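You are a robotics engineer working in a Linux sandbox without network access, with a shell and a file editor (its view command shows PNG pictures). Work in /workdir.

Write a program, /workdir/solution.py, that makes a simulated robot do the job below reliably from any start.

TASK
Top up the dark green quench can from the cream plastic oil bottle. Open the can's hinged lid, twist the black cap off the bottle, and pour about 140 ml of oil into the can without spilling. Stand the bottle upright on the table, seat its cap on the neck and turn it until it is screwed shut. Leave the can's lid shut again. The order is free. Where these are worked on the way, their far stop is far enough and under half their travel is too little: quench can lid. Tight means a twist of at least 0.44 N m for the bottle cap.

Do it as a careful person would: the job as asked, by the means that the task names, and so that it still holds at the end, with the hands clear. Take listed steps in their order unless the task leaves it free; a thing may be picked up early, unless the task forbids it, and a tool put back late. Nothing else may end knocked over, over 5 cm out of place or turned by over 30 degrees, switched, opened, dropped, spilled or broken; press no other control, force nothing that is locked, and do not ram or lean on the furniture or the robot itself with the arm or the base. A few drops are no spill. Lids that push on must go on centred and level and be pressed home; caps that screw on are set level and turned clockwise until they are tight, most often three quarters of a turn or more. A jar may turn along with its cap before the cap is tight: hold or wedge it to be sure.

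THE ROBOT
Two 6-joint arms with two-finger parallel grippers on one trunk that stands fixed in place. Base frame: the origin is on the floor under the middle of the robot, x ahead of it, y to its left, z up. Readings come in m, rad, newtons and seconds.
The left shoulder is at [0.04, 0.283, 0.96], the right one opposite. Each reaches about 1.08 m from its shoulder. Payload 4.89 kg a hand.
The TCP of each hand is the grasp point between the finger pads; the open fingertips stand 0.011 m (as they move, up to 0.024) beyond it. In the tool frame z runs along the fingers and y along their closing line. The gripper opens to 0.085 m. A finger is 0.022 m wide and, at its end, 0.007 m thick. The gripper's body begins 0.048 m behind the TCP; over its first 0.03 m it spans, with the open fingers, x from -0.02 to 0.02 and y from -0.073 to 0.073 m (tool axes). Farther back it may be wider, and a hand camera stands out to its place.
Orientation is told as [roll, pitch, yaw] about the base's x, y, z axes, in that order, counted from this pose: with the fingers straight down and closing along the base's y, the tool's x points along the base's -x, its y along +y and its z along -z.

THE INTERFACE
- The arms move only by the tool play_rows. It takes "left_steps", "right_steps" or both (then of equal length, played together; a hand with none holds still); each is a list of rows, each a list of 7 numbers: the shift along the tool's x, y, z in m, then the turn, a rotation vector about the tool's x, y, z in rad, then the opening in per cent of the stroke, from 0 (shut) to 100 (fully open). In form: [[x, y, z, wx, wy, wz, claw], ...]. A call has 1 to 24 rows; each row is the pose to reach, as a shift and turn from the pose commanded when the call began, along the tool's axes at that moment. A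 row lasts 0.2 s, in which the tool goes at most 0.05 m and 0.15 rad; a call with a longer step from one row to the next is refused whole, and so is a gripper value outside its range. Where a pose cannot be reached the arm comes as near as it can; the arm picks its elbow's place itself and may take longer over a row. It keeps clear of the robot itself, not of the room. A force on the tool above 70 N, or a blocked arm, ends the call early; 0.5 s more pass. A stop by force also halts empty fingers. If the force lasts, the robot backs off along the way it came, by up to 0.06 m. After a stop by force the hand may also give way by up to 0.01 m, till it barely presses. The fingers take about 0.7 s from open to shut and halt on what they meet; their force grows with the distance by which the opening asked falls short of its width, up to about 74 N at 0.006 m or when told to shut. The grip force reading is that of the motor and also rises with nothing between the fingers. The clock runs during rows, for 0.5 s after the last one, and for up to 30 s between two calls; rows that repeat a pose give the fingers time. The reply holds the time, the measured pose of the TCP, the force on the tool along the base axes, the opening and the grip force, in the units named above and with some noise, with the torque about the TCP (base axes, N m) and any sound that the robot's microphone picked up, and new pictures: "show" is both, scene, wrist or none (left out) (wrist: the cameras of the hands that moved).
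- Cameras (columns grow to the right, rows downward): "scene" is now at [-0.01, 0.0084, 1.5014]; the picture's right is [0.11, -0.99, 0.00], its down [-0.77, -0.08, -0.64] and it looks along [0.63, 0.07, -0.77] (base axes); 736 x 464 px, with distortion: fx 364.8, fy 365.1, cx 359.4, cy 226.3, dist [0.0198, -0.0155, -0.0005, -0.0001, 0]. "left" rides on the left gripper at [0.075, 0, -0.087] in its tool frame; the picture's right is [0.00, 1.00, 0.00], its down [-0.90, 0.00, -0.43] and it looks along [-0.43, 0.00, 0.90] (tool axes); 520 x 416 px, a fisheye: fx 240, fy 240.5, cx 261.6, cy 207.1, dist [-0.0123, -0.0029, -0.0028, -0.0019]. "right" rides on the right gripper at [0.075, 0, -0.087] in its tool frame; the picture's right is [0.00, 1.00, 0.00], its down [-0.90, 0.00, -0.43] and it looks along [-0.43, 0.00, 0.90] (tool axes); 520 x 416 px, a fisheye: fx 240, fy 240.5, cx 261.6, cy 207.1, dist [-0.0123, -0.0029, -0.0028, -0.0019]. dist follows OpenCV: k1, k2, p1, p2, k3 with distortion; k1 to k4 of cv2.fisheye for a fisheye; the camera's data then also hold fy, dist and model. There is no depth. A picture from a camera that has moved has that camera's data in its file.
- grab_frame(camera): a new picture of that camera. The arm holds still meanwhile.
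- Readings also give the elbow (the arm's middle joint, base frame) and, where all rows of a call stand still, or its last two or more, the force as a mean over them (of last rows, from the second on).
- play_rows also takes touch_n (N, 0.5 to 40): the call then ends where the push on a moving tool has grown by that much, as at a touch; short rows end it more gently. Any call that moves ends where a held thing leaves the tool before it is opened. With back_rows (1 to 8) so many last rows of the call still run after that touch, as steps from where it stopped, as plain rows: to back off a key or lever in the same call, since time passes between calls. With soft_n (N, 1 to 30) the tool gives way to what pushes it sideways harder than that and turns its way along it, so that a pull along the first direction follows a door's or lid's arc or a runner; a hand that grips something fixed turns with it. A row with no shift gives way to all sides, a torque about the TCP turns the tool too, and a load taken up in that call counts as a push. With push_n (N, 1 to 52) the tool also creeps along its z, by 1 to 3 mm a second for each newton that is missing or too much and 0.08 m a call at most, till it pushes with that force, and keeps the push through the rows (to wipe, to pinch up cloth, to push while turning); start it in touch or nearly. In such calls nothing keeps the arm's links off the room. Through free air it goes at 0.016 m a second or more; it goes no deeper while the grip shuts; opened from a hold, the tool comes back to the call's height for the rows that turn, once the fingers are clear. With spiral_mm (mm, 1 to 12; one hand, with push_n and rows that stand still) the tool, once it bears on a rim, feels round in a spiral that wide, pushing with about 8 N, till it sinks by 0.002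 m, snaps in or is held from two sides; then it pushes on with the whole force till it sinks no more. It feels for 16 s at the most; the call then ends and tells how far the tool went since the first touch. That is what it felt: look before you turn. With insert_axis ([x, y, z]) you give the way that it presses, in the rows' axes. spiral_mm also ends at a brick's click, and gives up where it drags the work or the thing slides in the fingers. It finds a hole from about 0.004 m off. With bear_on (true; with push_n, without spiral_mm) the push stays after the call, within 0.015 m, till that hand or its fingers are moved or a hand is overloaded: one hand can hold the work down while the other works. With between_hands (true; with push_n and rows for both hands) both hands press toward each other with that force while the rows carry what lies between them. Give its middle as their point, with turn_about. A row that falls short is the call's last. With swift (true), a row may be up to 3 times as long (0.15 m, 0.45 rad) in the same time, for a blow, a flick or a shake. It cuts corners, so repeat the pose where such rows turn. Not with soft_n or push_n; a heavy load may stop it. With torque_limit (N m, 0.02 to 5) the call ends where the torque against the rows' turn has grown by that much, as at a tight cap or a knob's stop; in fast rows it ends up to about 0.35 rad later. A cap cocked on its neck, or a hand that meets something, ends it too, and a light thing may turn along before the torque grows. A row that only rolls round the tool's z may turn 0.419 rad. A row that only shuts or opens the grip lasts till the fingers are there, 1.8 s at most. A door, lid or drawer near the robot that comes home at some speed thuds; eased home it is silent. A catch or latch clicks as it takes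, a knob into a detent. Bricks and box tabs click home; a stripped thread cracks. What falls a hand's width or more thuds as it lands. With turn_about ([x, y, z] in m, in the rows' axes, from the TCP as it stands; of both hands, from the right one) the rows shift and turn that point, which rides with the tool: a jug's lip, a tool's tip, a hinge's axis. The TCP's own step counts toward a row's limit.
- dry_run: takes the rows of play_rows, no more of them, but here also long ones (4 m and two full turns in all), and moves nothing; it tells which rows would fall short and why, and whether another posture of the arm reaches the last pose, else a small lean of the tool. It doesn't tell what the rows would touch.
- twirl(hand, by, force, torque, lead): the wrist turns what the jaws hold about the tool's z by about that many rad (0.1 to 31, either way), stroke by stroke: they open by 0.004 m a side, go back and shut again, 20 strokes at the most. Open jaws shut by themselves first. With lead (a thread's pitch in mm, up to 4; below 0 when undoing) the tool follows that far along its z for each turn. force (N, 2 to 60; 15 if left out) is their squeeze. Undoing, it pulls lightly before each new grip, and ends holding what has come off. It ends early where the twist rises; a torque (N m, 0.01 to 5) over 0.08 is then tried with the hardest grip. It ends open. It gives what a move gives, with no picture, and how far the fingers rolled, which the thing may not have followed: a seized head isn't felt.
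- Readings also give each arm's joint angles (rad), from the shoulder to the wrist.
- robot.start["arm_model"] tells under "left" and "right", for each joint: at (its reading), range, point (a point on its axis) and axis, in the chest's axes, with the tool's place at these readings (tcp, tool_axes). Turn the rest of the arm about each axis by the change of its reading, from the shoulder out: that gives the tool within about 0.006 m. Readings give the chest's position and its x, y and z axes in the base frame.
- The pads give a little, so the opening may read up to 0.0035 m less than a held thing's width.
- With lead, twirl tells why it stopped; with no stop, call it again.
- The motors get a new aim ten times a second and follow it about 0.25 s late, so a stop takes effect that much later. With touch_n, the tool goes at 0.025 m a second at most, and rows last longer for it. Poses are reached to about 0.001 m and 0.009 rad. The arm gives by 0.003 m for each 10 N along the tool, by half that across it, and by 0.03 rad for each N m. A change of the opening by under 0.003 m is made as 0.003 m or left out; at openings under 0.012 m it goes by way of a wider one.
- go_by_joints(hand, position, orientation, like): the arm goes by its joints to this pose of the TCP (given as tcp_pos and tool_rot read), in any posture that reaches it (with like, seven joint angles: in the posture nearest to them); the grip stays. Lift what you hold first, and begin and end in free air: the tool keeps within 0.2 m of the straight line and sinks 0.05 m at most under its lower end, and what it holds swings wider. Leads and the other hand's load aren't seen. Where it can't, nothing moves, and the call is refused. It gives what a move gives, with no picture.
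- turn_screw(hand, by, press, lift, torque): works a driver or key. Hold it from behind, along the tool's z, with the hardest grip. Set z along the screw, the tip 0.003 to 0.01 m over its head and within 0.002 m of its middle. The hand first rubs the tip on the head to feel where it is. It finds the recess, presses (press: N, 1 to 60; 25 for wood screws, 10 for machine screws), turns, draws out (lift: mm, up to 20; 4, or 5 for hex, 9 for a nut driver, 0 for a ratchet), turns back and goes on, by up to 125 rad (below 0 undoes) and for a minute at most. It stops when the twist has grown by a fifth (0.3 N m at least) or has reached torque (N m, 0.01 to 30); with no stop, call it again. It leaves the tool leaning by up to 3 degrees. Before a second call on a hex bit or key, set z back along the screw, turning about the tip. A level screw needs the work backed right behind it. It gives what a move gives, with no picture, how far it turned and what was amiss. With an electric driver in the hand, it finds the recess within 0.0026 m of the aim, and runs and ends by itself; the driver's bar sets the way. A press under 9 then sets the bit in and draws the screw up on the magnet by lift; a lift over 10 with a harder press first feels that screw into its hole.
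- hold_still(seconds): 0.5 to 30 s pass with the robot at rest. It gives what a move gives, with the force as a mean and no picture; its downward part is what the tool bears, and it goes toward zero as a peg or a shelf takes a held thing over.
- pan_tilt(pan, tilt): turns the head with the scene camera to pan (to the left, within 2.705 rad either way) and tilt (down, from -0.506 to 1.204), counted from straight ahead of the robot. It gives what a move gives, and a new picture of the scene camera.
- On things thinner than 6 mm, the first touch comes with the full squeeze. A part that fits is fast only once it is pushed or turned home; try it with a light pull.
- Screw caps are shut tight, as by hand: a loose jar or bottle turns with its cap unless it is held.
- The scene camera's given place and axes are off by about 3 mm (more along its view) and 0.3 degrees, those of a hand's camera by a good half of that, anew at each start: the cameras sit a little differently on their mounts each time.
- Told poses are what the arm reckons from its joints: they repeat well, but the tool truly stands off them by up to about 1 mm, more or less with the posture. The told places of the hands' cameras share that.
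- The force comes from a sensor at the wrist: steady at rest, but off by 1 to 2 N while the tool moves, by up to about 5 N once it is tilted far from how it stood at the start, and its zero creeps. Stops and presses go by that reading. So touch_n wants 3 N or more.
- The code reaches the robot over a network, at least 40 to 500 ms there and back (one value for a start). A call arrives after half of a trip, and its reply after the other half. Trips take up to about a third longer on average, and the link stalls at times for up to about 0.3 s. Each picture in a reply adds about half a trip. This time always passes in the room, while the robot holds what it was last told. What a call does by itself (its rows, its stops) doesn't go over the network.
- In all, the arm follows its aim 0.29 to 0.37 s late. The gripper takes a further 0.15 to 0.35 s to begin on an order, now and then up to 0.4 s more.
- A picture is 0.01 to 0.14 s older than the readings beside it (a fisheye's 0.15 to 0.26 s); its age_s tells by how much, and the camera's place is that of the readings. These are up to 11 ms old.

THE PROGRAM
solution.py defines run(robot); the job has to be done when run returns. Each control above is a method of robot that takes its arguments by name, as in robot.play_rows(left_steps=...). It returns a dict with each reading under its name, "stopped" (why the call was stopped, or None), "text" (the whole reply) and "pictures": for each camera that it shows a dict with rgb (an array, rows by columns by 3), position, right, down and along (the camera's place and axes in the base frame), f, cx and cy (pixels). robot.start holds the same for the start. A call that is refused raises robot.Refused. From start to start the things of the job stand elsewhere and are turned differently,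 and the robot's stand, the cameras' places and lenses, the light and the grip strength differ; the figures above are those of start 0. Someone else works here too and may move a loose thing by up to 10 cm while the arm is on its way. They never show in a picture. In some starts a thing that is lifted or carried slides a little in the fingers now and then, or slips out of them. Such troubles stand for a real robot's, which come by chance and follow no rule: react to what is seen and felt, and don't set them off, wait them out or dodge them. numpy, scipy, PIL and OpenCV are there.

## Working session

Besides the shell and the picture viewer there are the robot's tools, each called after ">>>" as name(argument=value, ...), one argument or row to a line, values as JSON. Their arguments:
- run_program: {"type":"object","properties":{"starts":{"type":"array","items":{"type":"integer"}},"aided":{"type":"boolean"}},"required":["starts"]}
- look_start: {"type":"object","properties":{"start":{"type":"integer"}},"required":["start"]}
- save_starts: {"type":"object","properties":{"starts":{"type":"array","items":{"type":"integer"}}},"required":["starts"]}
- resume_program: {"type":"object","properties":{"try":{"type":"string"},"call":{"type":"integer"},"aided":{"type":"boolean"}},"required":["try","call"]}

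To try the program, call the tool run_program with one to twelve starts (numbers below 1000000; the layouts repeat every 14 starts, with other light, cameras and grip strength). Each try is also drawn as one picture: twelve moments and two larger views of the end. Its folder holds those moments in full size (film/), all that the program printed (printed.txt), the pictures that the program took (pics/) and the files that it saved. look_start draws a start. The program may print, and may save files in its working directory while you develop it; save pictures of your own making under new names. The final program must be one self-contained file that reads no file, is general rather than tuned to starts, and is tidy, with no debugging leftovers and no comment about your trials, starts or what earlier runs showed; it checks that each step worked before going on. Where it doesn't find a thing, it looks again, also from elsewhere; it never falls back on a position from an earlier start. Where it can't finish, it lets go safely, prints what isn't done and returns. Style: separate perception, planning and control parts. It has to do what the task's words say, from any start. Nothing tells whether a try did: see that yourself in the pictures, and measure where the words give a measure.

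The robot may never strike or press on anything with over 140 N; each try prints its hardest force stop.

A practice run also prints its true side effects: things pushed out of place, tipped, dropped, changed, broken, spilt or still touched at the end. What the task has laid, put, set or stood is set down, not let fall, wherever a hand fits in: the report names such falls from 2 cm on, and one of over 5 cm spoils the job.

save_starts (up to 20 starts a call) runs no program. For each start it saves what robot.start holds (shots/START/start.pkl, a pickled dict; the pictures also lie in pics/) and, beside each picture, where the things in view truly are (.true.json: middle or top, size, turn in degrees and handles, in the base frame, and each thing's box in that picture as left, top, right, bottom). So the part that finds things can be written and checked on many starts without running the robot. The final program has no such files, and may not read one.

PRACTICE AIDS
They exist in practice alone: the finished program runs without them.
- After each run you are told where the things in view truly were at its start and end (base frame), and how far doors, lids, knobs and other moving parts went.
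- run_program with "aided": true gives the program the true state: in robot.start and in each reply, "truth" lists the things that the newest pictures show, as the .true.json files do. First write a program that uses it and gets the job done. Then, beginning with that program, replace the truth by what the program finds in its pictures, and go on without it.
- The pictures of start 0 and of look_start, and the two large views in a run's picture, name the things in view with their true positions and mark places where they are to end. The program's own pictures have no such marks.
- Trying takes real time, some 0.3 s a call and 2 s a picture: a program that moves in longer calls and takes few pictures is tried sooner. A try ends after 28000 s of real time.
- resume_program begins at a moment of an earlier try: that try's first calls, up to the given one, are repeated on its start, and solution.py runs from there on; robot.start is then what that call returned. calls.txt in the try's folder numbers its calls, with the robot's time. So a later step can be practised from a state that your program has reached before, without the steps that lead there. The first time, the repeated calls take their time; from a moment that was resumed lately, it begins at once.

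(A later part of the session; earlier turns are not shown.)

View /workdir/pics/all.png

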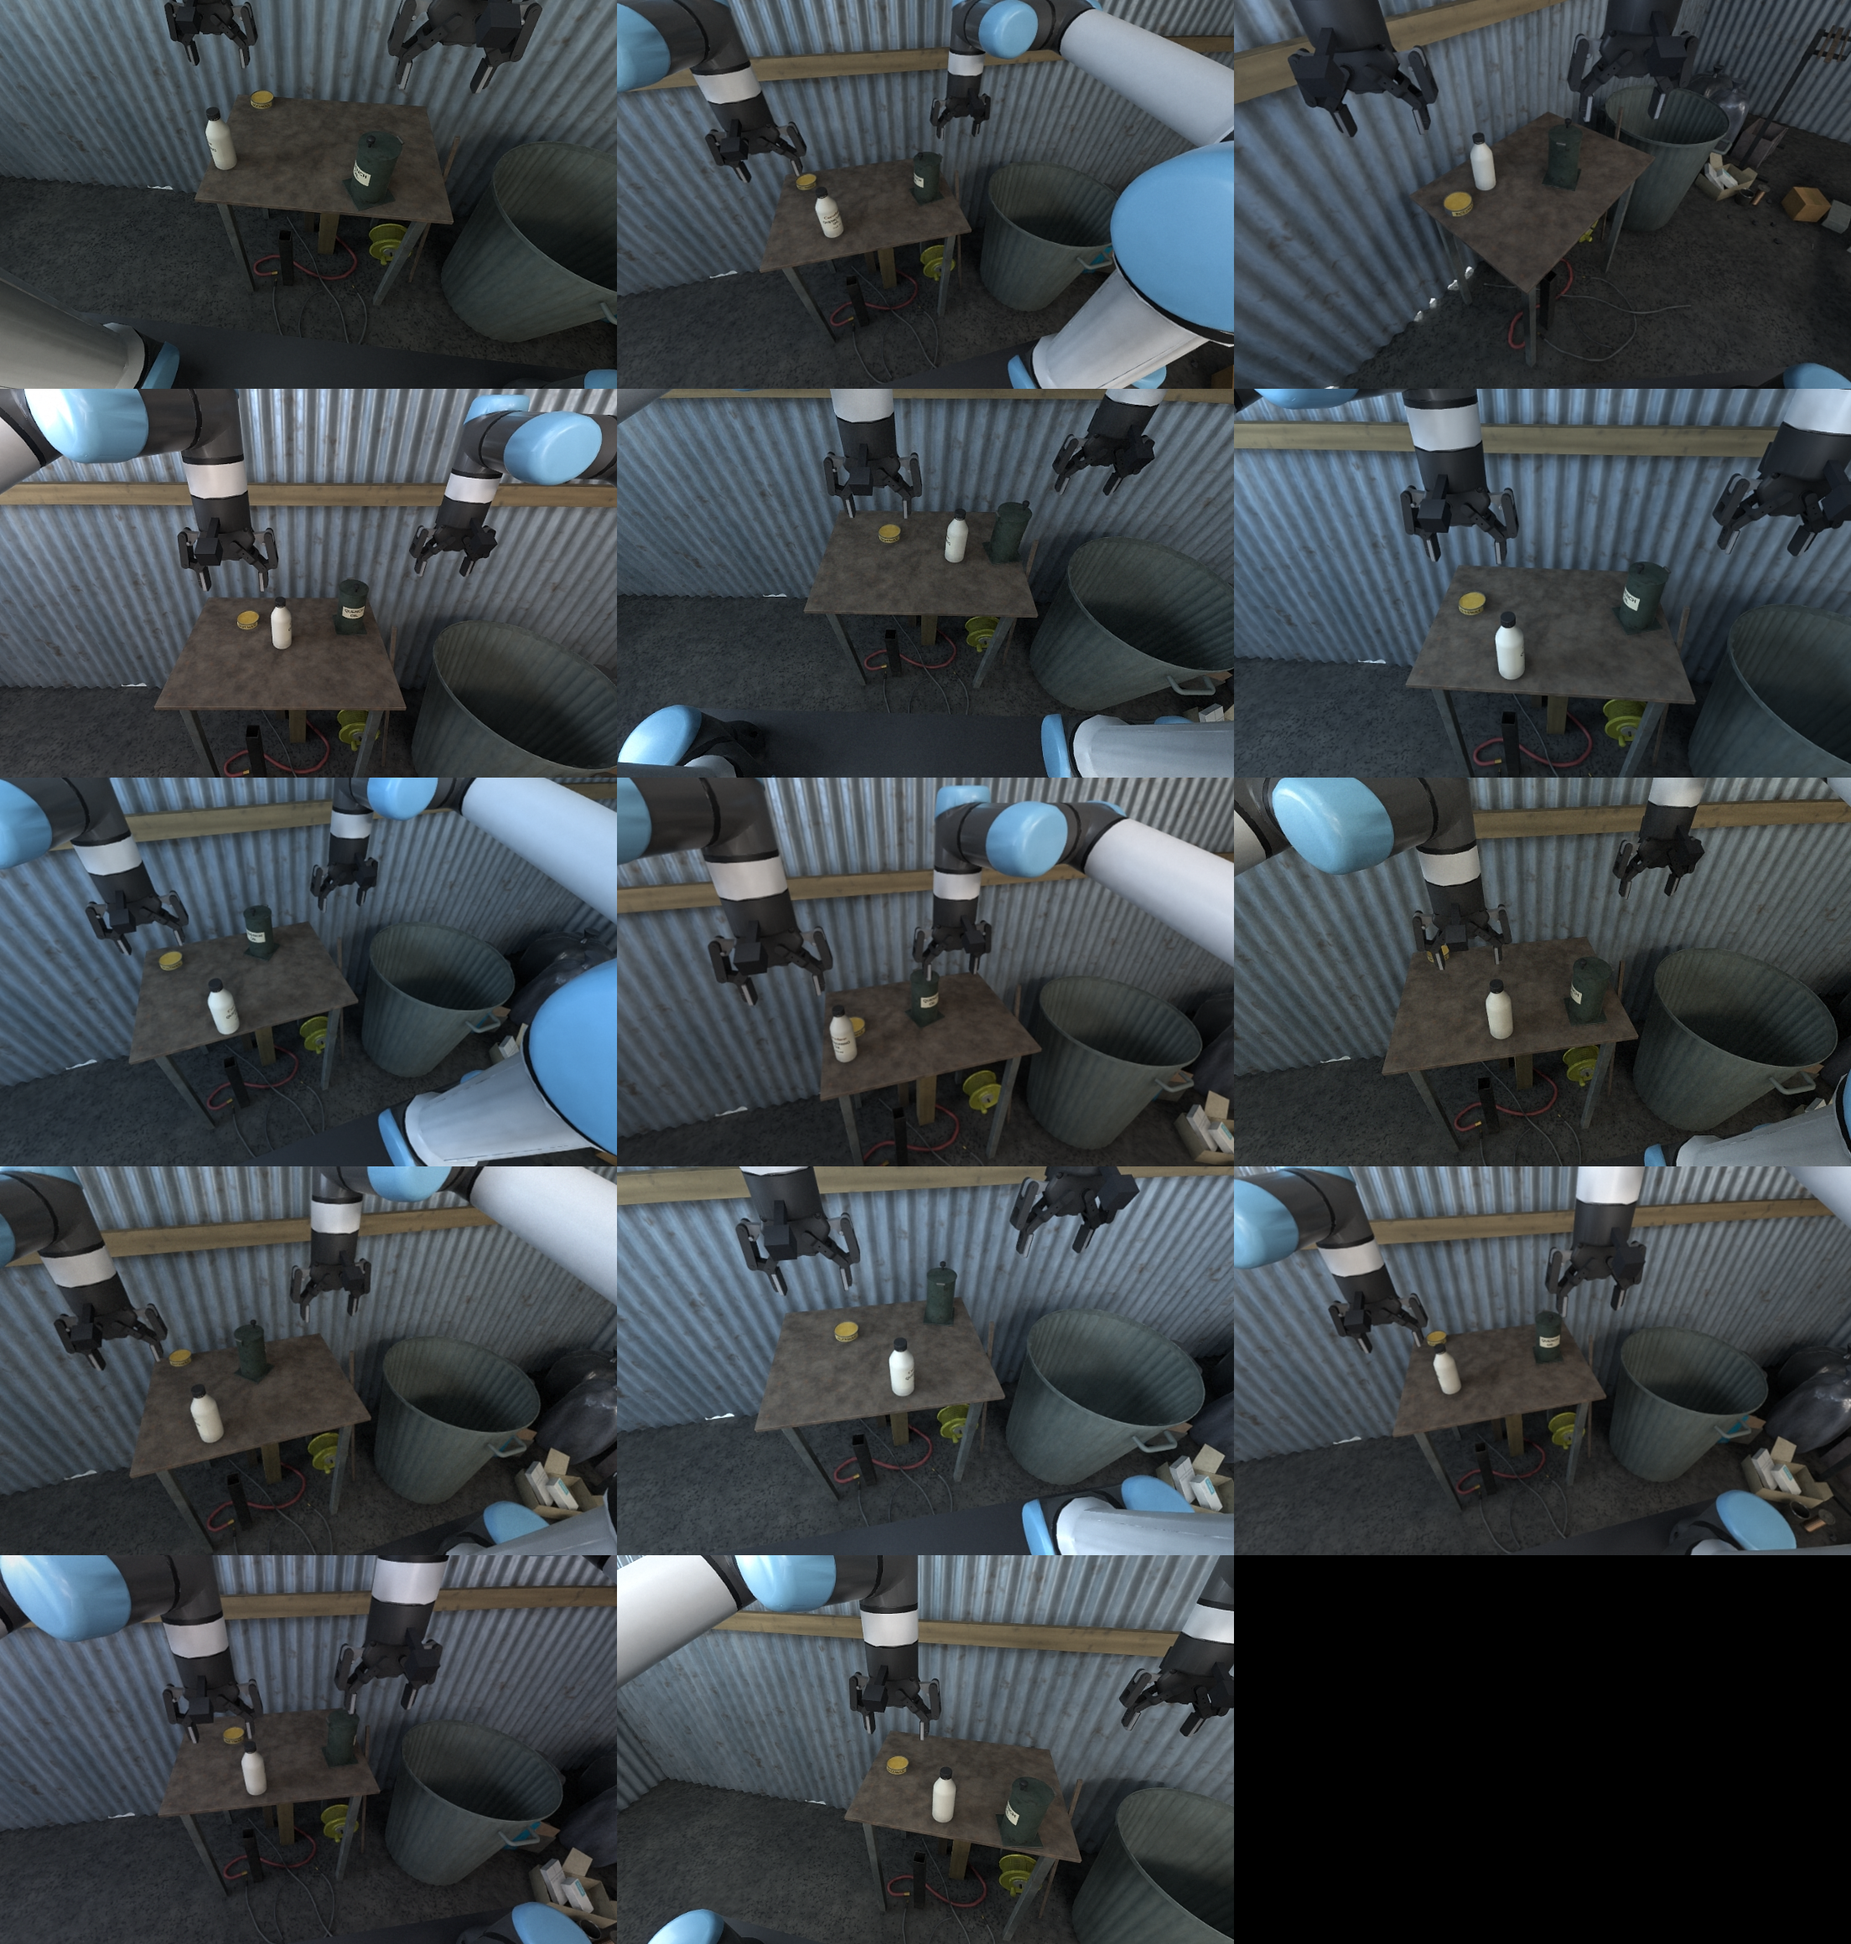

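```bash
mkdir -p /workdir/dev && cd /workdir/dev && cat > lib0.py <<'EOF'
import numpy as np, cv2, pickle, time
from scipy.spatial.transform import Rotation as Rot
R0 = np.diag([-1.0, 1.0, -1.0])
UP = np.array([0, 0, 1.0])
def unit(v):
    v = np.asarray(v, float); return v / np.linalg.norm(v)
def rotv(v): return Rot.from_rotvec(v).as_matrix()
def logr(R): return Rot.from_matrix(R).as_rotvec()
def from_rpy(a): return Rot.from_euler('xyz', a).as_matrix() @ R0
def to_rpy(R):
    import warnings
    with warnings.catch_warnings():
        warnings.simplefilter('ignore')
        return Rot.from_matrix(R @ R0).as_euler('xyz')
def hdir(a): return np.array([np.cos(a), np.sin(a), 0.0])
def frame(z, xh):
    z = unit(z); x = unit(np.asarray(xh, float) - z * np.dot(xh, z)); return np.column_stack([x, np.cross(z, x), z])
def wrap(a): return (a + np.pi) % (2 * np.pi) - np.pi

class Kin:
    A2, A3, D4, D5, D6 = 0.425, 0.392, 0.134, 0.1, 0.2421
    def __init__(s, side, start):
        s.s = 1 if side == 'left' else -1
        m = start['arm_model'][side]
        s.base = np.array(m['point'][0]) + np.array(start['chest position'])
        s.lim = np.array(m['range'])
    def fk(s, q):
        psi = -s.s * q[0]; x = hdir(psi); y = hdir(psi + np.pi / 2)
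        el = s.base + s.A2 * (np.sin(q[1]) * x + np.cos(q[1]) * UP)
        a = q[1] + q[3]
        w1 = el + s.A3 * (np.sin(a) * x + np.cos(a) * UP)
        w2 = w1 - s.s * s.D4 * y
        t = a - q[4]
        R = rotv(UP * psi) @ rotv([0, t, 0])
        wc = w2 + s.D5 * R[:, 0]
        R = R @ rotv([s.s * (q[5] - np.pi / 2), 0, 0]) @ rotv([0, 0, s.s * q[6]]) @ R0
        return wc + s.D6 * R[:, 2], R, (el, w1, w2, wc)
    def ik(s, p, R, flip):
        wc = p - s.D6 * R[:, 2] - s.base
        r = np.hypot(wc[0], wc[1])
        if r < s.D4 + 0.02: return None
        psi = np.arctan2(wc[1], wc[0]) + s.s * np.arcsin(s.D4 / r)
        x = hdir(psi); y = hdir(psi + np.pi / 2); z = R[:, 2]
        q6 = np.arccos(np.clip(-s.s * z @ y, -1, 1)) * (-1 if flip else 1)
        sg = np.sign(np.sin(q6))
        t = np.arctan2(-sg * z @ x, -sg * z @ UP)
        u = wc @ x - s.D5 * np.cos(t); v = wc[2] + s.D5 * np.sin(t)
        c = (u * u + v * v - s.A2 ** 2 - s.A3 ** 2) / (2 * s.A2 * s.A3)
        if abs(c) > 1: return None
        q4 = np.arccos(c)
        q2 = np.arctan2(u, v) - np.arctan2(s.A3 * np.sin(q4), s.A2 + s.A3 * c)
        q5 = wrap(q2 + q4 - t - 1.8) + 1.8
        M = (rotv(UP * psi) @ rotv([0, t, 0]) @ rotv([s.s * (q6 - np.pi / 2), 0, 0])).T @ R @ R0
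        q7 = s.s * np.arctan2(M[1, 0], M[0, 0])
        return np.array([-s.s * psi, q2, 0, q4, q5, q6, q7])

class Arm:
    def __init__(s, bot, side):
        s.bot, s.side = bot, side
        s.kin = Kin(side, bot.robot.start)
        s.claw = 100.0
        s.sync()
        if s.width < 0.08: s.claw = 0.0
    def get(s, k): return np.array(s.bot.last[f'{s.side}_{k}'])
    @property
    def pos(s): return s.get('tcp_pos')
    @property
    def rot(s): return from_rpy(s.get('tool_rot'))
    @property
    def q(s): return s.get('joint angles')
    @property
    def force(s): return s.get('ft_force')
    @property
    def torque(s): return s.get('ft_torque')
    @property
    def width(s): return float(s.get('grip_width'))
    def sync(s): s.p, s.R = s.pos, s.rot
    def rows(s, poses, claw):
        return [[*map(float, s.R.T @ (p - s.p)), *map(float, logr(s.R.T @ R)), float(claw)] for p, R in poses]
    def line(s, p, R, step=0.04, turn=0.12, p0=None, R0_=None):
        p0 = s.p if p0 is None else p0; Ra = s.R if R0_ is None else R0_
        w = logr(Ra.T @ R)
        n = max(1, int(np.ceil(max(np.linalg.norm(p - p0) / step, np.linalg.norm(w) / turn))))
        return [(p0 + (p - p0) * k / n, Ra @ rotv(w * k / n)) for k in range(1, n + 1)]
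    def play(s, poses, claw=None, **kw):
        if claw is not None: s.claw = claw
        for i in range(0, len(poses), 24):
            part = poses[i:i + 24]
            r = s.bot.call('play_rows', **{f'{s.side}_steps': s.rows(part, s.claw)}, **kw)
            if r['stopped']:
                s.sync(); return r
            s.p, s.R = part[-1]
        return r
    def move(s, p=None, R=None, claw=None, step=0.04, turn=0.12, **kw):
        p = s.p if p is None else np.asarray(p, float); R = s.R if R is None else R
        return s.play(s.line(p, R, step, turn), claw, **kw)
    def grip(s, claw, n=1, **kw): return s.play([(s.p, s.R)] * n, claw, **kw)
    def joints(s, p, R, flip):
        q = s.kin.ik(np.asarray(p, float), R, flip)
        r = s.bot.call('go_by_joints', hand=s.side, position=[float(v) for v in p], orientation=[float(v) for v in to_rpy(R)], like=[float(v) for v in q])
        s.sync(); return r
    def campose(s, eye, target, xh):
        # tool pose that puts the camera at eye, looking at target, picture-up towards xh
        C = frame(np.asarray(target) - eye, xh)
        R = C @ rotv([0, np.arcsin(0.4305), 0])
        return eye - R @ np.array([0.075, 0, -0.087]), R

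class Bot:
    def __init__(s, robot, verbose=True):
        s.robot = robot; s.last = robot.start; s.verbose = verbose; s.log = []
        s.L = Arm(s, 'left'); s.R = Arm(s, 'right')
    def call(s, name, **kw):
        r = getattr(s.robot, name)(**kw)
        if 'left_tcp_pos' in r: s.last = r
        if s.verbose and (r.get('stopped') or name not in ('play_rows', 'grab_frame', 'hold_still')):
            extra = [l for l in r['text'].split('\n') if not l.startswith(('left_', 'right_', 'chest', 'head'))]
            print('  [%s]' % name, r.get('stopped'), extra)
        return r
    def look(s, cam): return s.call('grab_frame', camera=cam)['pictures'][cam]
def truth(r, name):
    t = r['truth']; t = t['things'] if isinstance(t, dict) else t
    for x in t:
        if x['name'] == name: return x
EOF
cat > t_kin.py <<'EOF'
from lib0 import *
for st in range(0,14,4):
    d=pickle.load(open(f'../shots/{st}/start.pkl','rb'))
    for side in ('left','right'):
        k=Kin(side,d); q=np.array(d['arm_model'][side]['at']); p,R,_=k.fk(q)
        print(side,np.round(p-d[side+'_tcp_pos'],4),np.round(to_rpy(R),4),np.round(k.ik(p,R,False)-q,5))
        # against the published chain
        m=d['arm_model'][side]; rng=np.random.default_rng(0); q2=q+rng.uniform(-1,1,7); q2[2]=0; q2[5]=-1.2
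        T=np.eye(4)
        for i in range(7):
            if i==2: continue
            A=np.eye(4); A[:3,:3]=rotv(np.array(m['axis'][i])*(q2[i]-q[i])); A[:3,3]=m['point'][i]-A[:3,:3]@m['point'][i]; T=T@A
        p2=T[:3,:3]@m['tcp']+T[:3,3]+d['chest position']; R2=T[:3,:3]@np.array(m['tool_axes']).T
        p,R,_=k.fk(q2); print('   ',np.round(p-p2,4),np.round(logr(R.T@R2),4),np.round(k.ik(p,R,True)-q2,4))
EOF
python3 t_kin.py
cat > e1.py <<'EOF'
def run(robot):
    b = Bot(robot); R = b.R; L = b.L
    print(robot.start['truth'])
    lid = truth(robot.start, 'quench can lid'); bot = truth(robot.start, 'quenching oil bottle')
    c = np.array(lid['centre']); bc = np.array(bot['centre'])
    for i in range(3):
        r = b.call('hold_still', seconds=2)
        print(r['text'] if i == 0 else (r['time_s'], L.force, L.torque, R.force, R.torque))
    for i in range(8):
        r = b.call('hold_still', seconds=0.5); print(r['time_s'], L.force, L.torque, R.force, R.torque)
    for i in range(8):
        r = b.call('hold_still', seconds=15); print(r['time_s'], L.force, L.torque, R.force, R.torque)
    views = [(c + [-0.07, 0, 0.20], c, [-1, 0, 0]), (c + [-0.03, 0, 0.15], c, [-1, 0, 0]), (c + [-0.17, 0.0, 0.07], c - [0, 0, 0.03], [0, 0, -1])]
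    for eye, tg, xh in views[:2]:
        p, Rr = R.campose(eye, tg, xh)
        r = R.move(p, Rr); print(p, R.pos, to_rpy(Rr), R.get('tool_rot'), R.q, R.force)
        b.look('right')
    R.move([0.4, -0.35, 1.25], R0)
    d = hdir(np.radians(-25))
    Rg = frame(d, UP)
    pre = np.array([bc[0], bc[1], 0.88]) - 0.14 * d
    print(L.kin.ik(pre, Rg, True))
    L.joints(pre + [0, 0, 0.2], Rg, True); print(L.pos, L.q, L.force, L.torque)
    b.look('left'); b.look('scene')
    L.move(pre, Rg); print(pre, L.pos, L.q, L.force, L.torque)
    b.look('left'); b.look('scene')
    for i in range(8):
        r = b.call('hold_still', seconds=2); print(r['time_s'], L.force, L.torque)
EOF
cat lib0.py e1.py > ../solution.py
```

```text
left [-0.0002  0.0002 -0.0002] [0.0002 0.0003 0.0002] [-0.  0.  0.  0.  0.  0.  0.]Traceback (most recent call last):
  File "/workdir/dev/t_kin.py", line 14, in <module>
    p,R,_=k.fk(q2); print('   ',np.round(p-p2,4),np.round(logr(R.T@R2),4),np.round(k.ik(p,R,True)-q2,4))
                                                                                   ~~~~~~~~~~~~~~^~~
TypeError: unsupported operand type(s) for -: 'NoneType' and 'float'
```

>>> run_program(
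  starts=[0],
  aided=true,
)

```text
start 0: the program ran to its end; ended at 174 s after 38 calls; force stops 0; side effects: none; picture: runs/002_start0/film.png
truly, at the start (base frame, m): quench can lid middle [0.589, -0.124, 0.976], turned to -0.0 degrees (shut 0.0, open 105.0); quenching oil bottle middle [0.659, 0.325, 0.889], turned -168.0 degrees; oil quench can middle [0.59, -0.126, 0.88], turned -156.0 degrees; welding table top [0.773, 0.01, 0.79], turned -90.0 degrees; bottle cap middle [0.659, 0.325, 0.983], turned -168.0 degrees
truly, at the end (base frame, m): quench can lid middle [0.589, -0.124, 0.976], turned to -0.0 degrees (shut 0.0, open 105.0); quenching oil bottle middle [0.659, 0.325, 0.889], turned -168.0 degrees; oil quench can middle [0.59, -0.126, 0.88], turned -156.0 degrees; welding table top [0.773, 0.01, 0.79], turned -90.0 degrees; bottle cap middle [0.659, 0.325, 0.983], turned -168.0 degrees
truly, parts that move: quench can lid turns from 0 (shut) to 105 (open) degrees: -0 at the start, -0 to -0 on the way, -0 at the end
2,  0.  ]))
(7.7, array([-0.1, -0.1,  0. ]), array([ 0.02, -0.01,  0.  ]), array([ 0.2,  0.1, -0.1]), array([-0.02,  0.03,  0.  ]))
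8.8 [ 0.  -0.1 -0.2] [0.01 0.   0.  ] [-0.3  0.1  0. ] [-0.02 -0.03  0.  ]
9.9 [-0.2  0.1 -0.1] [-0.02 -0.02  0.  ] [-0.1  0.1  0. ] [-0.01 -0.01  0.  ]
11.0 [-0.1 -0.1  0. ] [ 0.   -0.01  0.  ] [-0.2  0.1  0. ] [-0.02 -0.03  0.  ]
12.1 [-0.2 -0.1 -0.2] [ 0.01 -0.03  0.  ] [ 0.1  0.3 -0.2] [-0.05  0.02  0.  ]
13.1 [-0.2  0.1  0. ] [-0.01 -0.03  0.  ] [-0.2  0.1  0.1] [-0.02 -0.03  0.  ]
14.2 [-0.1  0.  -0.1] [ 0.   -0.01  0.  ] [-0.3  0.1 -0.1] [-0.01 -0.04  0.  ]
15.3 [0.  0.2 0. ] [-0.03  0.01  0.  ] [-0.1  0.2  0. ] [-0.02 -0.01  0.01]
16.4 [-0.1 -0.4  0.3] [ 0.06 -0.01  0.  ] [-0.4  0.2  0.2] [-0.03 -0.05  0.01]
32.0 [-0.4  0.   0.1] [ 0.01 -0.05  0.  ] [-0.4  0.3 -0.1] [-0.05 -0.06  0.01]
47.5 [ 0.  -0.1 -0.2] [0.02 0.01 0.  ] [-0.2 -0.1  0.3] [ 0.   -0.03  0.01]
63.1 [-0.1 -0.1  0. ] [ 0.01 -0.02  0.  ] [-0.2  0.1 -0.1] [-0.02 -0.02  0.01]
78.7 [-0.2 -0.1 -0.1] [ 0.01 -0.02  0.  ] [-0.1  0.4  0.2] [-0.06 -0.02  0.  ]
94.3 [-0.3 -0.2  0. ] [ 0.02 -0.03 -0.01] [-0.1  0.4  0. ] [-0.06 -0.01  0.  ]
109.9 [-0.1  0.   0.1] [-0.01  0.   -0.01] [-0.1  0.3 -0.1] [-0.04  0.    0.01]
125.5 [ 0.  -0.1  0. ] [ 0.    0.01 -0.01] [-0.2  0.2  0.1] [-0.02 -0.04  0.  ]
141.1 [-0.1  0.2  0. ] [-0.03  0.   -0.01] [0.1 0.3 0. ] [-0.04  0.    0.  ]
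[ 0.58415011 -0.124       1.0813984 ] [ 0.5845 -0.1236  1.0816] [0.         0.10837185 0.        ] [0.004 0.108 0.002] [0.276 0.288 0.    1.374 1.557 1.538 0.272] [-0.1  0.6  0.3]
[ 0.61038573 -0.124       1.02326974] [ 0.6105 -0.124   1.0239] [0.        0.2476511 0.       ] [-0.002  0.245  0.002] [0.253 0.438 0.    1.295 1.494 1.511 0.244] [0.1 0.7 0.1]
[-7.96047072e-01  3.28378581e-01  0.00000000e+00  2.58903281e+00
  1.34661506e+00 -3.38416942e-01  2.09450549e-16]
  [go_by_joints] None ['time_s: 150.4']
[0.5323 0.3839 1.0801] [-0.794 -0.284  0.     2.354  0.494 -0.342 -0.005] [ 2.6 -2.8  1.2] [0.04 0.2  0.15]
[0.53211691 0.38416656 0.88      ] [0.5318 0.3847 0.8797] [-7.990e-01  3.300e-01  0.000e+00  2.590e+00  1.353e+00 -3.330e-01
  2.000e-03] [ 2.2 -2.6  0.4] [0.   0.12 0.15]
155.5 [ 2.2 -2.7  0.7] [0.01 0.16 0.17]
158.1 [ 1.8 -2.9  0.8] [0.02 0.17 0.2 ]
160.7 [ 2.2 -3.   0.8] [0.02 0.16 0.2 ]
163.3 [ 2.  -2.6  0.6] [0.01 0.13 0.16]
165.8 [ 2.  -2.6  0.8] [0.02 0.17 0.16]
168.4 [ 2.  -3.1  0.8] [0.01 0.16 0.21]
171.0 [ 2.  -3.   0.7] [0.01 0.15 0.2 ]
173.6 [ 2.3 -3.   0.4] [-0.02  0.11  0.18]
```

```bash
cd /workdir; ls -R runs/002_start0 | head -50; head -30 runs/002_start0/printed.txt; cat runs/002_start0/calls.txt | head -50 | cut -c1-200
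```

```text
runs/002_start0:
calls.txt
film
film.png
pics
printed.txt
solution.py

runs/002_start0/film:
00_0s.png
01_11s.png
02_16s.png
03_48s.png
04_63s.png
05_94s.png
06_110s.png
07_141s.png
08_150s.png
09_153s.png
10_163s.png
11_174s.png

runs/002_start0/pics:
000_left.json
000_left.png
000_right.json
000_right.png
000_scene.json
000_scene.png
032_right.json
032_right.png
034_right.json
034_right.png
038_left.json
038_left.png
039_scene.json
039_scene.png
041_left.json
041_left.png
042_scene.json
042_scene.png
[{'name': 'quench can lid', 'centre': [0.589, -0.124, 0.976], 'handles': [[0.578, -0.099, 1.0]], 'moves': 'turns', 'axis': [0.91, 0.41, 0.0], 'pivot': [0.614, -0.18, 0.974], 'now': -0.0, 'shut_open': [0.0, 105.0]}, {'name': 'quenching oil bottle', 'centre': [0.659, 0.325, 0.889], 'size': [0.07, 0.07, 0.198], 'yaw': -168.0, 'tilt': 0, 'foot_top_z': [0.79, 0.988]}, {'name': 'oil quench can', 'centre': [0.59, -0.126, 0.88], 'size': [0.12, 0.12, 0.18], 'yaw': -156.0, 'tilt': 0, 'foot_top_z': [0.79, 0.97]}, {'name': 'welding table', 'top': [0.773, 0.01, 0.79], 'size': [0.68, 0.475], 'yaw': -90.0}, {'name': 'bottle cap', 'centre': [0.659, 0.325, 0.983], 'size': [0.036, 0.036, 0.016], 'yaw': -168.0, 'tilt': 0, 'foot_top_z': [0.975, 0.991]}]
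time_s: 2.6
left_tcp_pos: [0.5171, 0.2172, 1.2163]
left_tool_rot: [0.0, 0.0, 0.0]
left_ft_force: [-0.2, 0.2, -0.2]
left_mean force: [-0.06, -0.01, -0.03]
left_ft_torque: [-0.03, -0.03, 0.0]
left_grip_width: 0.0851
left_grasp_force: 0.1
left_joint angles: [0.147, -0.009, 0.0, 1.391, 1.382, 1.571, 0.147]
left_elbow: [0.056, 0.4141, 1.3849]
right_tcp_pos: [0.3662, -0.1282, 1.2867]
right_tool_rot: [0.0, 0.0, 0.0]
right_ft_force: [-0.1, -0.2, -0.1]
right_mean force: [-0.08, 0.11, 0.03]
right_ft_torque: [0.03, -0.02, 0.0]
right_grip_width: 0.0851
right_grasp_force: 0.1
right_joint angles: [0.438, -0.147, 0.0, 1.328, 1.183, 1.571, 0.438]
right_elbow: [0.001, -0.4399, 1.38]
chest position: [0.0001, 0.0, 0.9599]
chest axes: [[1.0, 0.0, 0.0], [0.0, 1.0, 0.0], [0.0, 0.0, 1.0]]
head pan, tilt: [0.11, 0.883]
(5.2, array([-0.2,  0. , -0.1]), array([ 0.  , -0.02,  0.  ]), array([-0.2,  0.1,  0. ]), array([-0.02, -0.02,  0.  ]))
(7.7, array([-0.1, -0.1,  0. ]), array([ 0.02, -0.01,  0.  ]), array([ 0.2,  0.1, -0.1]), array([-0.02,  0.03,  0.  ]))
8.8 [ 0.  -0.1 -0.2] [0.01 0.   0.  ] [-0.3  0.1  0. ] [-0.02 -0.03  0.  ]
9.9 [-0.2  0.1 -0.1] [-0.02 -0.02  0.  ] [-0.1  0.1  0. ] [-0.01 -0.01  0.  ]
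11.0 [-0.1 -0.1  0. ] [ 0.   -0.01  0.  ] [-0.2  0.1  0. ] [-0.02 -0.03  0.  ]
12.1 [-0.2 -0.1 -0.2] [ 0.01 -0.03  0.  ] [ 0.1  0.3 -0.2] [-0.05  0.02  0.  ]
13.1 [-0.2  0.1  0. ] [-0.01 -0.03  0.  ] [-0.2  0.1  0.1] [-0.02 -0.03  0.  ]
1 2.6 s hold_still
2 5.2 s hold_still
3 7.7 s hold_still
4 8.8 s hold_still
5 9.9 s hold_still
6 11.0 s hold_still
7 12.1 s hold_still
8 13.1 s hold_still
9 14.2 s hold_still
10 15.3 s hold_still
11 16.4 s hold_still
12 32.0 s hold_still
13 47.5 s hold_still
14 63.1 s hold_still
15 78.7 s hold_still
16 94.3 s hold_still
17 109.9 s hold_still
18 125.5 s hold_still
19 141.1 s hold_still
20 143.3 s play_rows
21 143.4 s grab_frame
22 144.6 s play_rows
23 144.7 s grab_frame
24 147.4 s play_rows
25 150.4 s go_by_joints
26 150.5 s grab_frame
27 150.6 s grab_frame
28 152.7 s play_rows
29 152.8 s grab_frame
30 152.9 s grab_frame
31 155.5 s hold_still
32 158.1 s hold_still
33 160.7 s hold_still
34 163.3 s hold_still
35 165.8 s hold_still
36 168.4 s hold_still
37 171.0 s hold_still
38 173.6 s hold_still
```

View /workdir/runs/002_start0/film.png

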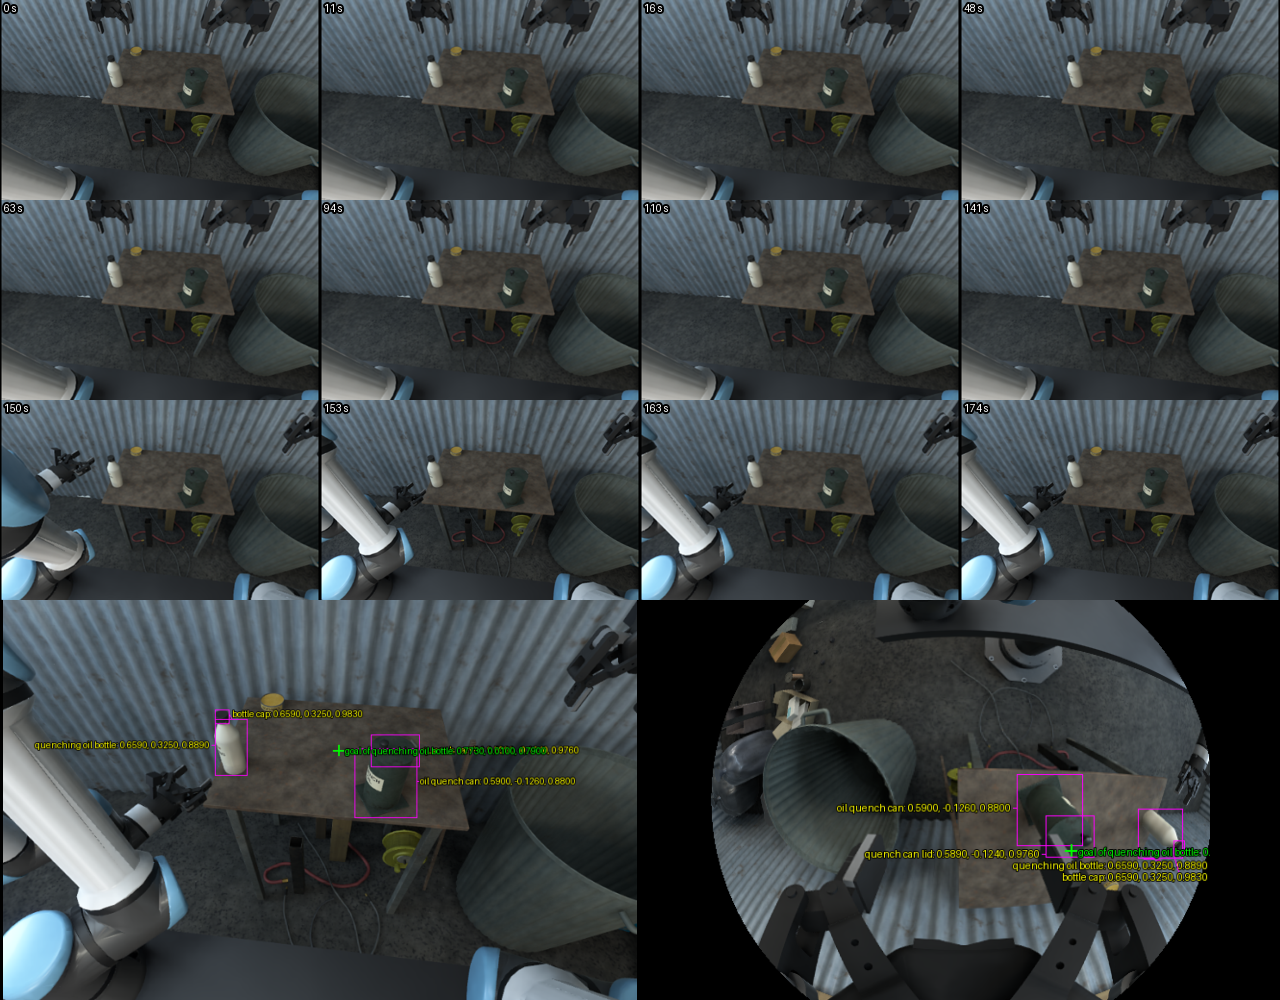

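```bash
cd /workdir; cat > dev/mont.py <<'EOF'
import sys,cv2,numpy as np
# usage: mont.py out scale cols gamma files...
out,sc,cols,g=sys.argv[1],float(sys.argv[2]),int(sys.argv[3]),float(sys.argv[4])
ims=[]
for f in sys.argv[5:]:
    im=cv2.imread(f); im=(255*(im/255.)**g).astype(np.uint8)
    im=cv2.resize(im,None,fx=sc,fy=sc,interpolation=cv2.INTER_CUBIC if sc>1 else cv2.INTER_AREA)
    cv2.putText(im,'/'.join(f.split('/')[-3::2])[:-4],(4,14),0,0.45,(0,255,255),1); ims.append(im)
h=max(i.shape[0] for i in ims); w=max(i.shape[1] for i in ims)
W=np.zeros((h*((len(ims)+cols-1)//cols),w*cols,3),np.uint8)
for k,i in enumerate(ims): W[k//cols*h:k//cols*h+i.shape[0],k%cols*w:k%cols*w+i.shape[1]]=i
cv2.imwrite(out,W)
EOF
P=runs/002_start0/pics; python3 dev/mont.py pics/m.png 1.6 2 0.7 $P/032_right.png $P/034_right.png $P/038_left.png $P/041_left.png
```

```text
(no output)
```

View /workdir/pics/m.png

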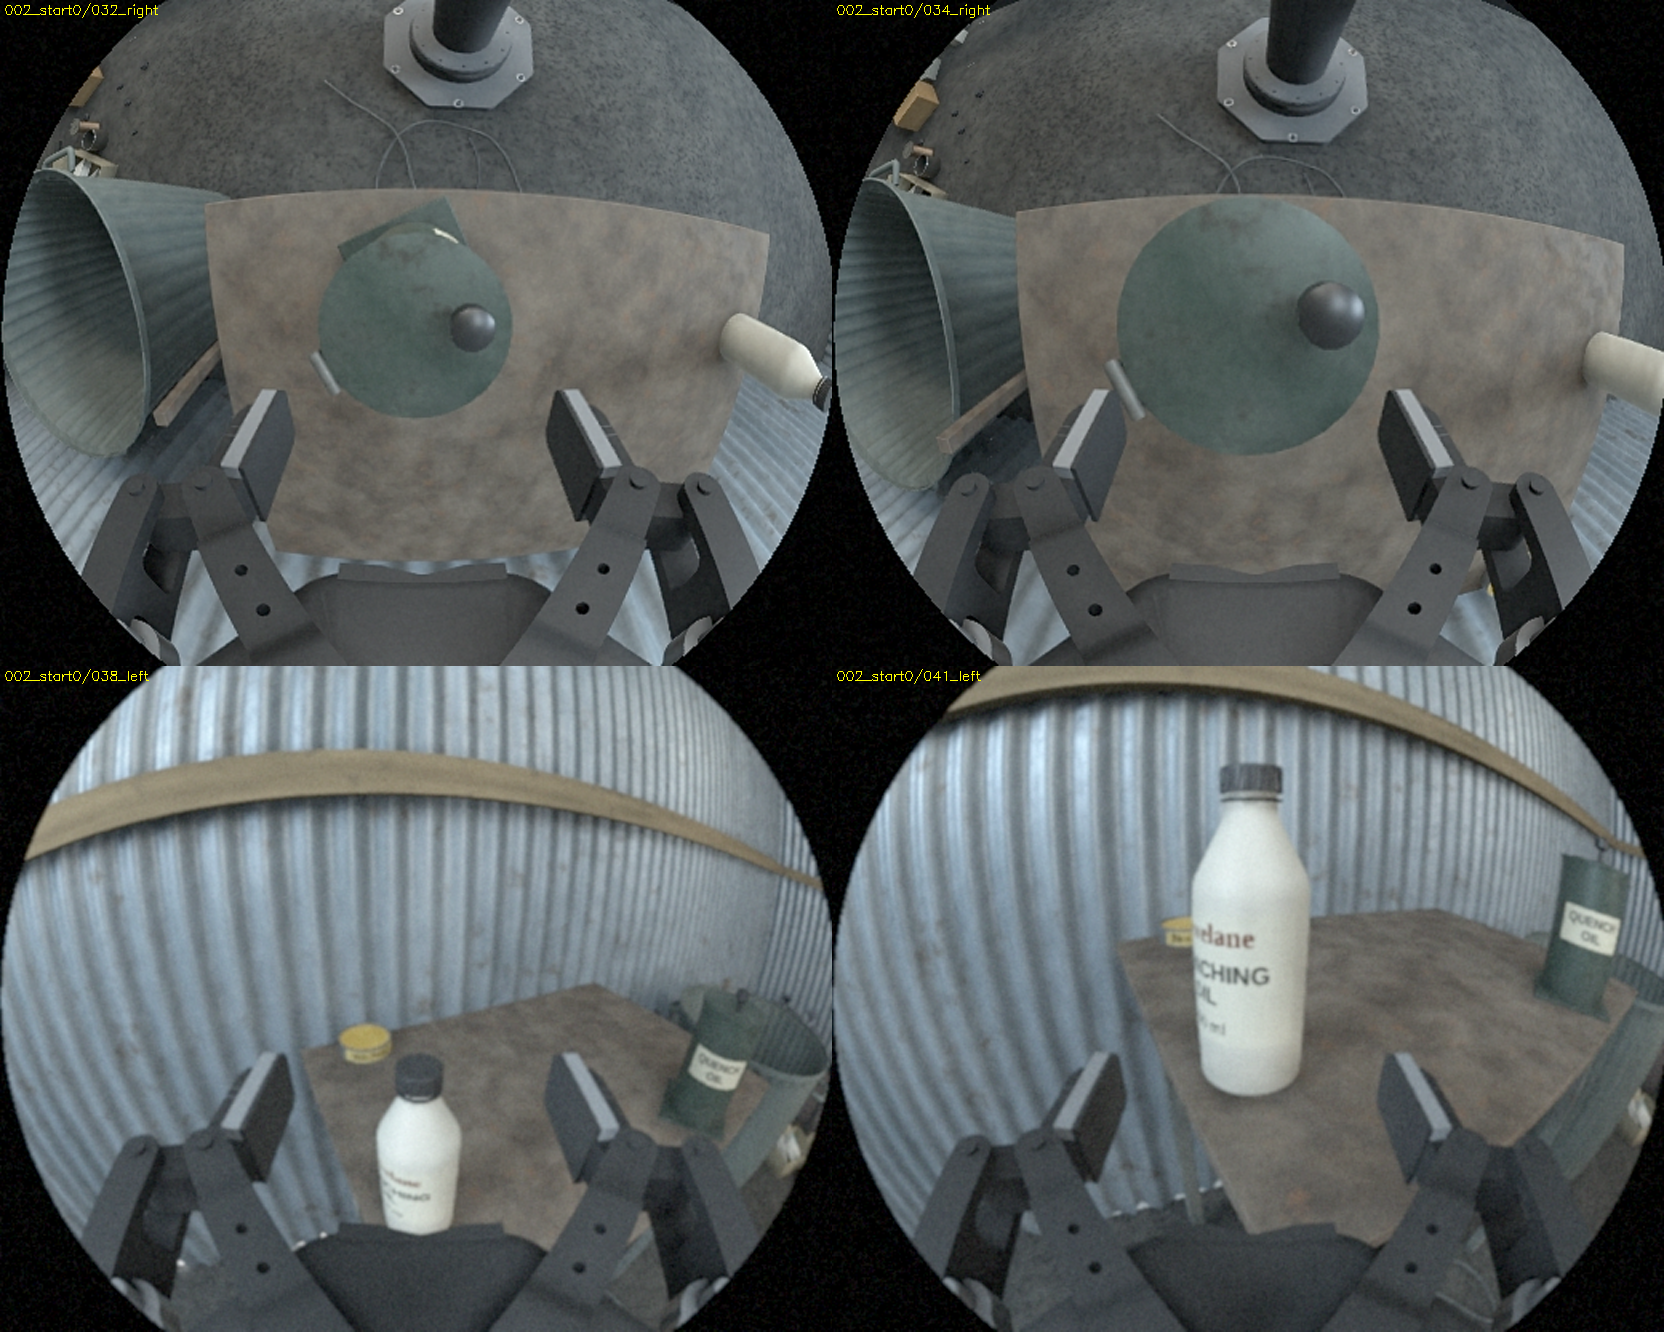

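```bash
cd /workdir/dev; cat > cam.py <<'EOF'
import numpy as np, cv2, json
class Cam:
    def __init__(s, d):
        s.rgb = d['rgb']; s.o = np.array(d['position'], float)
        A = np.column_stack([d['right'], d['down'], d['along']]); u, _, v = np.linalg.svd(A); s.A = u @ v
        s.f = np.array([d['f'], d.get('fy', d['f'])]); s.c = np.array([d['cx'], d['cy']]); s.k = np.array(d['dist'], float); s.fish = d['model'] == 'fisheye'
        s.K = np.array([[s.f[0], 0, s.c[0]], [0, s.f[1], s.c[1]], [0, 0, 1]])
    def proj(s, P):
        P = np.asarray(P, float); X = (P - s.o) @ s.A
        if s.fish:
            r = np.hypot(X[..., 0], X[..., 1]) + 1e-12; t = np.arctan2(r, X[..., 2]); t2 = t * t
            td = t * (1 + t2 * (s.k[0] + t2 * (s.k[1] + t2 * (s.k[2] + t2 * s.k[3]))))
            return X[..., :2] * (td / r)[..., None] * s.f + s.c
        x, y = X[..., 0] / X[..., 2], X[..., 1] / X[..., 2]; r2 = x * x + y * y; k = s.k
        g = 1 + r2 * (k[0] + r2 * (k[1] + r2 * k[4]))
        return np.stack([x * g + 2 * k[2] * x * y + k[3] * (r2 + 2 * x * x), y * g + k[2] * (r2 + 2 * y * y) + 2 * k[3] * x * y], -1) * s.f + s.c
    def ray(s, uv):
        uv = np.asarray(uv, float); sh = uv.shape[:-1]; u = uv.reshape(-1, 1, 2)
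        n = (cv2.fisheye.undistortPoints(u, s.K, s.k) if s.fish else cv2.undistortPoints(u, s.K, s.k)).reshape(-1, 2)
        d = np.column_stack([n, np.ones(len(n))]) @ s.A.T
        return (d / np.linalg.norm(d, axis=1)[:, None]).reshape(*sh, 3)
    def at(s, uv, z):
        d = s.ray(uv); return s.o + d * ((z - s.o[2]) / d[..., 2])[..., None]
def load(p):
    p = p[:-4] if p.endswith('.png') else p
    d = json.load(open(p + '.json')); d['rgb'] = cv2.imread(p + '.png')[:, :, ::-1].copy(); return Cam(d)
def ortho(cam, c, a, b, w, h, res):
    u = (np.arange(int(w / res)) + .5) * res - w / 2; v = (np.arange(int(h / res)) + .5) * res - h / 2
    P = np.array(c) + u[None, :, None] * np.array(a) + v[:, None, None] * np.array(b)
    m = cam.proj(P).astype(np.float32)
    return cv2.remap(cam.rgb, m[..., 0], m[..., 1], cv2.INTER_CUBIC)
def grid(im, res, step=0.01):
    im = (255 * (im / 255.) ** 0.7).astype(np.uint8); h, w = im.shape[:2]
    for k in range(-30, 31):
        x = int(round(w / 2 + k * step / res)); y = int(round(h / 2 + k * step / res))
        col = (255, 0, 0) if k % 5 == 0 else (255, 255, 0)
        if 0 <= x < w: im[::4, x] = col
        if 0 <= y < h: im[y, ::4] = col
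    return im
EOF
python3 - <<'EOF'
from cam import *
P='../runs/002_start0/pics/'
a=ortho(load(P+'034_right'),[0.589,-0.124,0.976],[0.91,0.41,0],[0.41,-0.91,0],0.16,0.24,0.00025)
b=ortho(load(P+'034_right'),[0.578,-0.099,1.0],[0.91,0.41,0],[0.41,-0.91,0],0.08,0.24,0.00025)
c=load(P+'041_left'); d=np.array([0.659,0.325,0.89])-c.o; d[2]=0; d/=np.linalg.norm(d)
e=ortho(c,[0.659,0.325,0.89],[d[1],-d[0],0],[0,0,-1],0.12,0.24,0.00025)
cv2.imwrite('../pics/m.png',np.hstack([grid(x,0.00025) for x in (a,b,e)])[:,:,::-1])
EOF
```

```text
(no output)
```

View /workdir/pics/m.png

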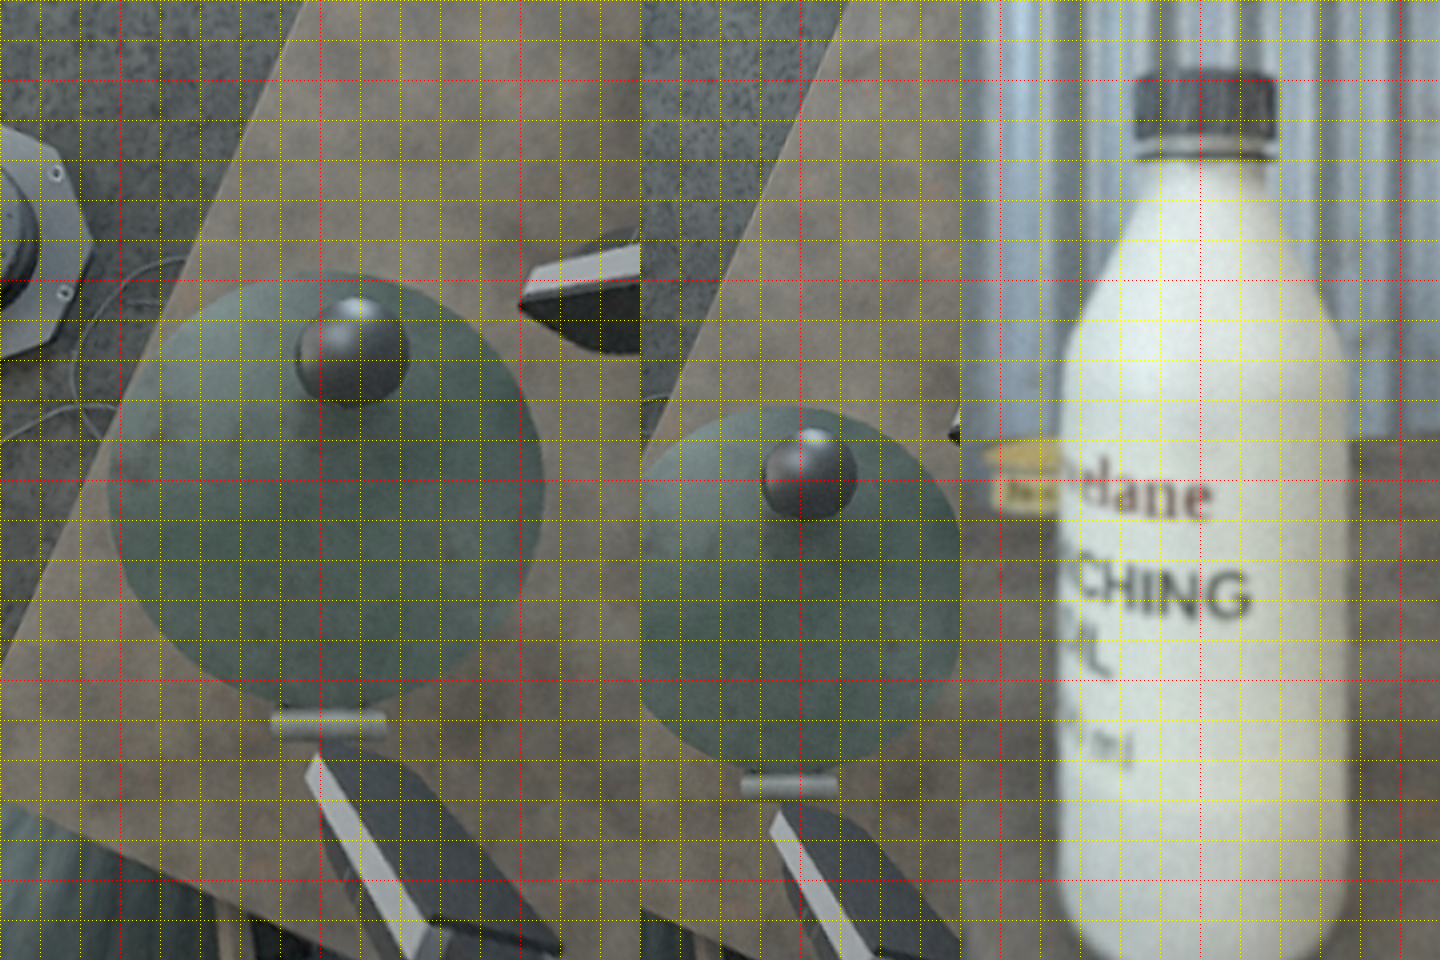

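```bash
cd /workdir/dev; cat > e2.py <<'EOF'
def mean(b, side, s=2):
    r = b.call('hold_still', seconds=s); return np.array(r[side + '_mean force'])
def run(robot):
    b = Bot(robot); R = b.R; L = b.L
    np.set_printoptions(precision=4, suppress=True)
    lid = truth(robot.start, 'quench can lid')
    piv = np.array(lid['pivot']); k0 = np.array(lid['handles'][0]); ax = unit(lid['axis']); h = unit((piv - k0) * [1, 1, 0]); ax = np.cross(UP, h)
    def pose(a, tilt):
        p = piv + rotv(ax * np.radians(a)) @ (k0 - piv)
        u = rotv(ax * np.radians(tilt)) @ UP
        return p, frame(-u, h)
    p, Rk = pose(0, 20)
    print(R.kin.ik(p, Rk, False))
    R.move(p - 0.10 * Rk[:, 2], Rk, claw=55)
    b.look('right')
    R.move(p, step=0.02); b.look('right')
    print('free', mean(b, 'right'))
    r = R.grip(24, 4); print(r['text'])
    for a0 in (0, 10, 20, 30):
        R.play([pose(a, 20) for a in np.linspace(a0, a0 + 10, 4)[1:]])
        print(a0 + 10, mean(b, 'right', 1), R.torque, R.width, R.get('grasp_force'), R.pos - R.p)
    b.look('right')
    r = R.grip(55, 4); r = b.call('hold_still', seconds=2); print(r['text'])
    r = b.call('grab_frame', camera='scene'); print(truth(r, 'quench can lid'), truth(r, 'oil quench can'))
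    now = truth(r, 'quench can lid')['now']
    p, Rk = pose(now, 20)
    R.move(p, Rk, step=0.02); R.grip(24, 4)
    for a0 in np.arange(now, 100, 10):
        a1 = min(a0 + 10, 104)
        R.play([pose(a, 20 + max(0, a - 60) * 0.4) for a in np.linspace(a0, a1, 4)[1:]])
        print(a1, mean(b, 'right', 1), R.torque, R.width, R.get('grasp_force'), R.pos - R.p)
    b.look('right')
    r = R.grip(55, 4); r = b.call('hold_still', seconds=2); print(r['text'])
    R.move(R.p - 0.10 * R.R[:, 2])
    r = b.call('grab_frame', camera='scene'); print(truth(r, 'quench can lid'), truth(r, 'oil quench can'))
    c = np.array(lid['centre'])
    R.move(R.p + [0, 0, 0.05], claw=100)
    p, Rr = R.campose(c + [-0.01, 0, 0.28], c, [-1, 0, 0]); R.move(p, Rr); b.look('right')
    p, Rr = R.campose(c + [-0.08, 0.06, 0.28], c, [-1, 0, 0]); R.move(p, Rr); b.look('right')
    R.move([0.45, -0.35, 1.25], R0)
EOF
cat lib0.py e2.py > ../solution.py
```

```text
(no output)
```

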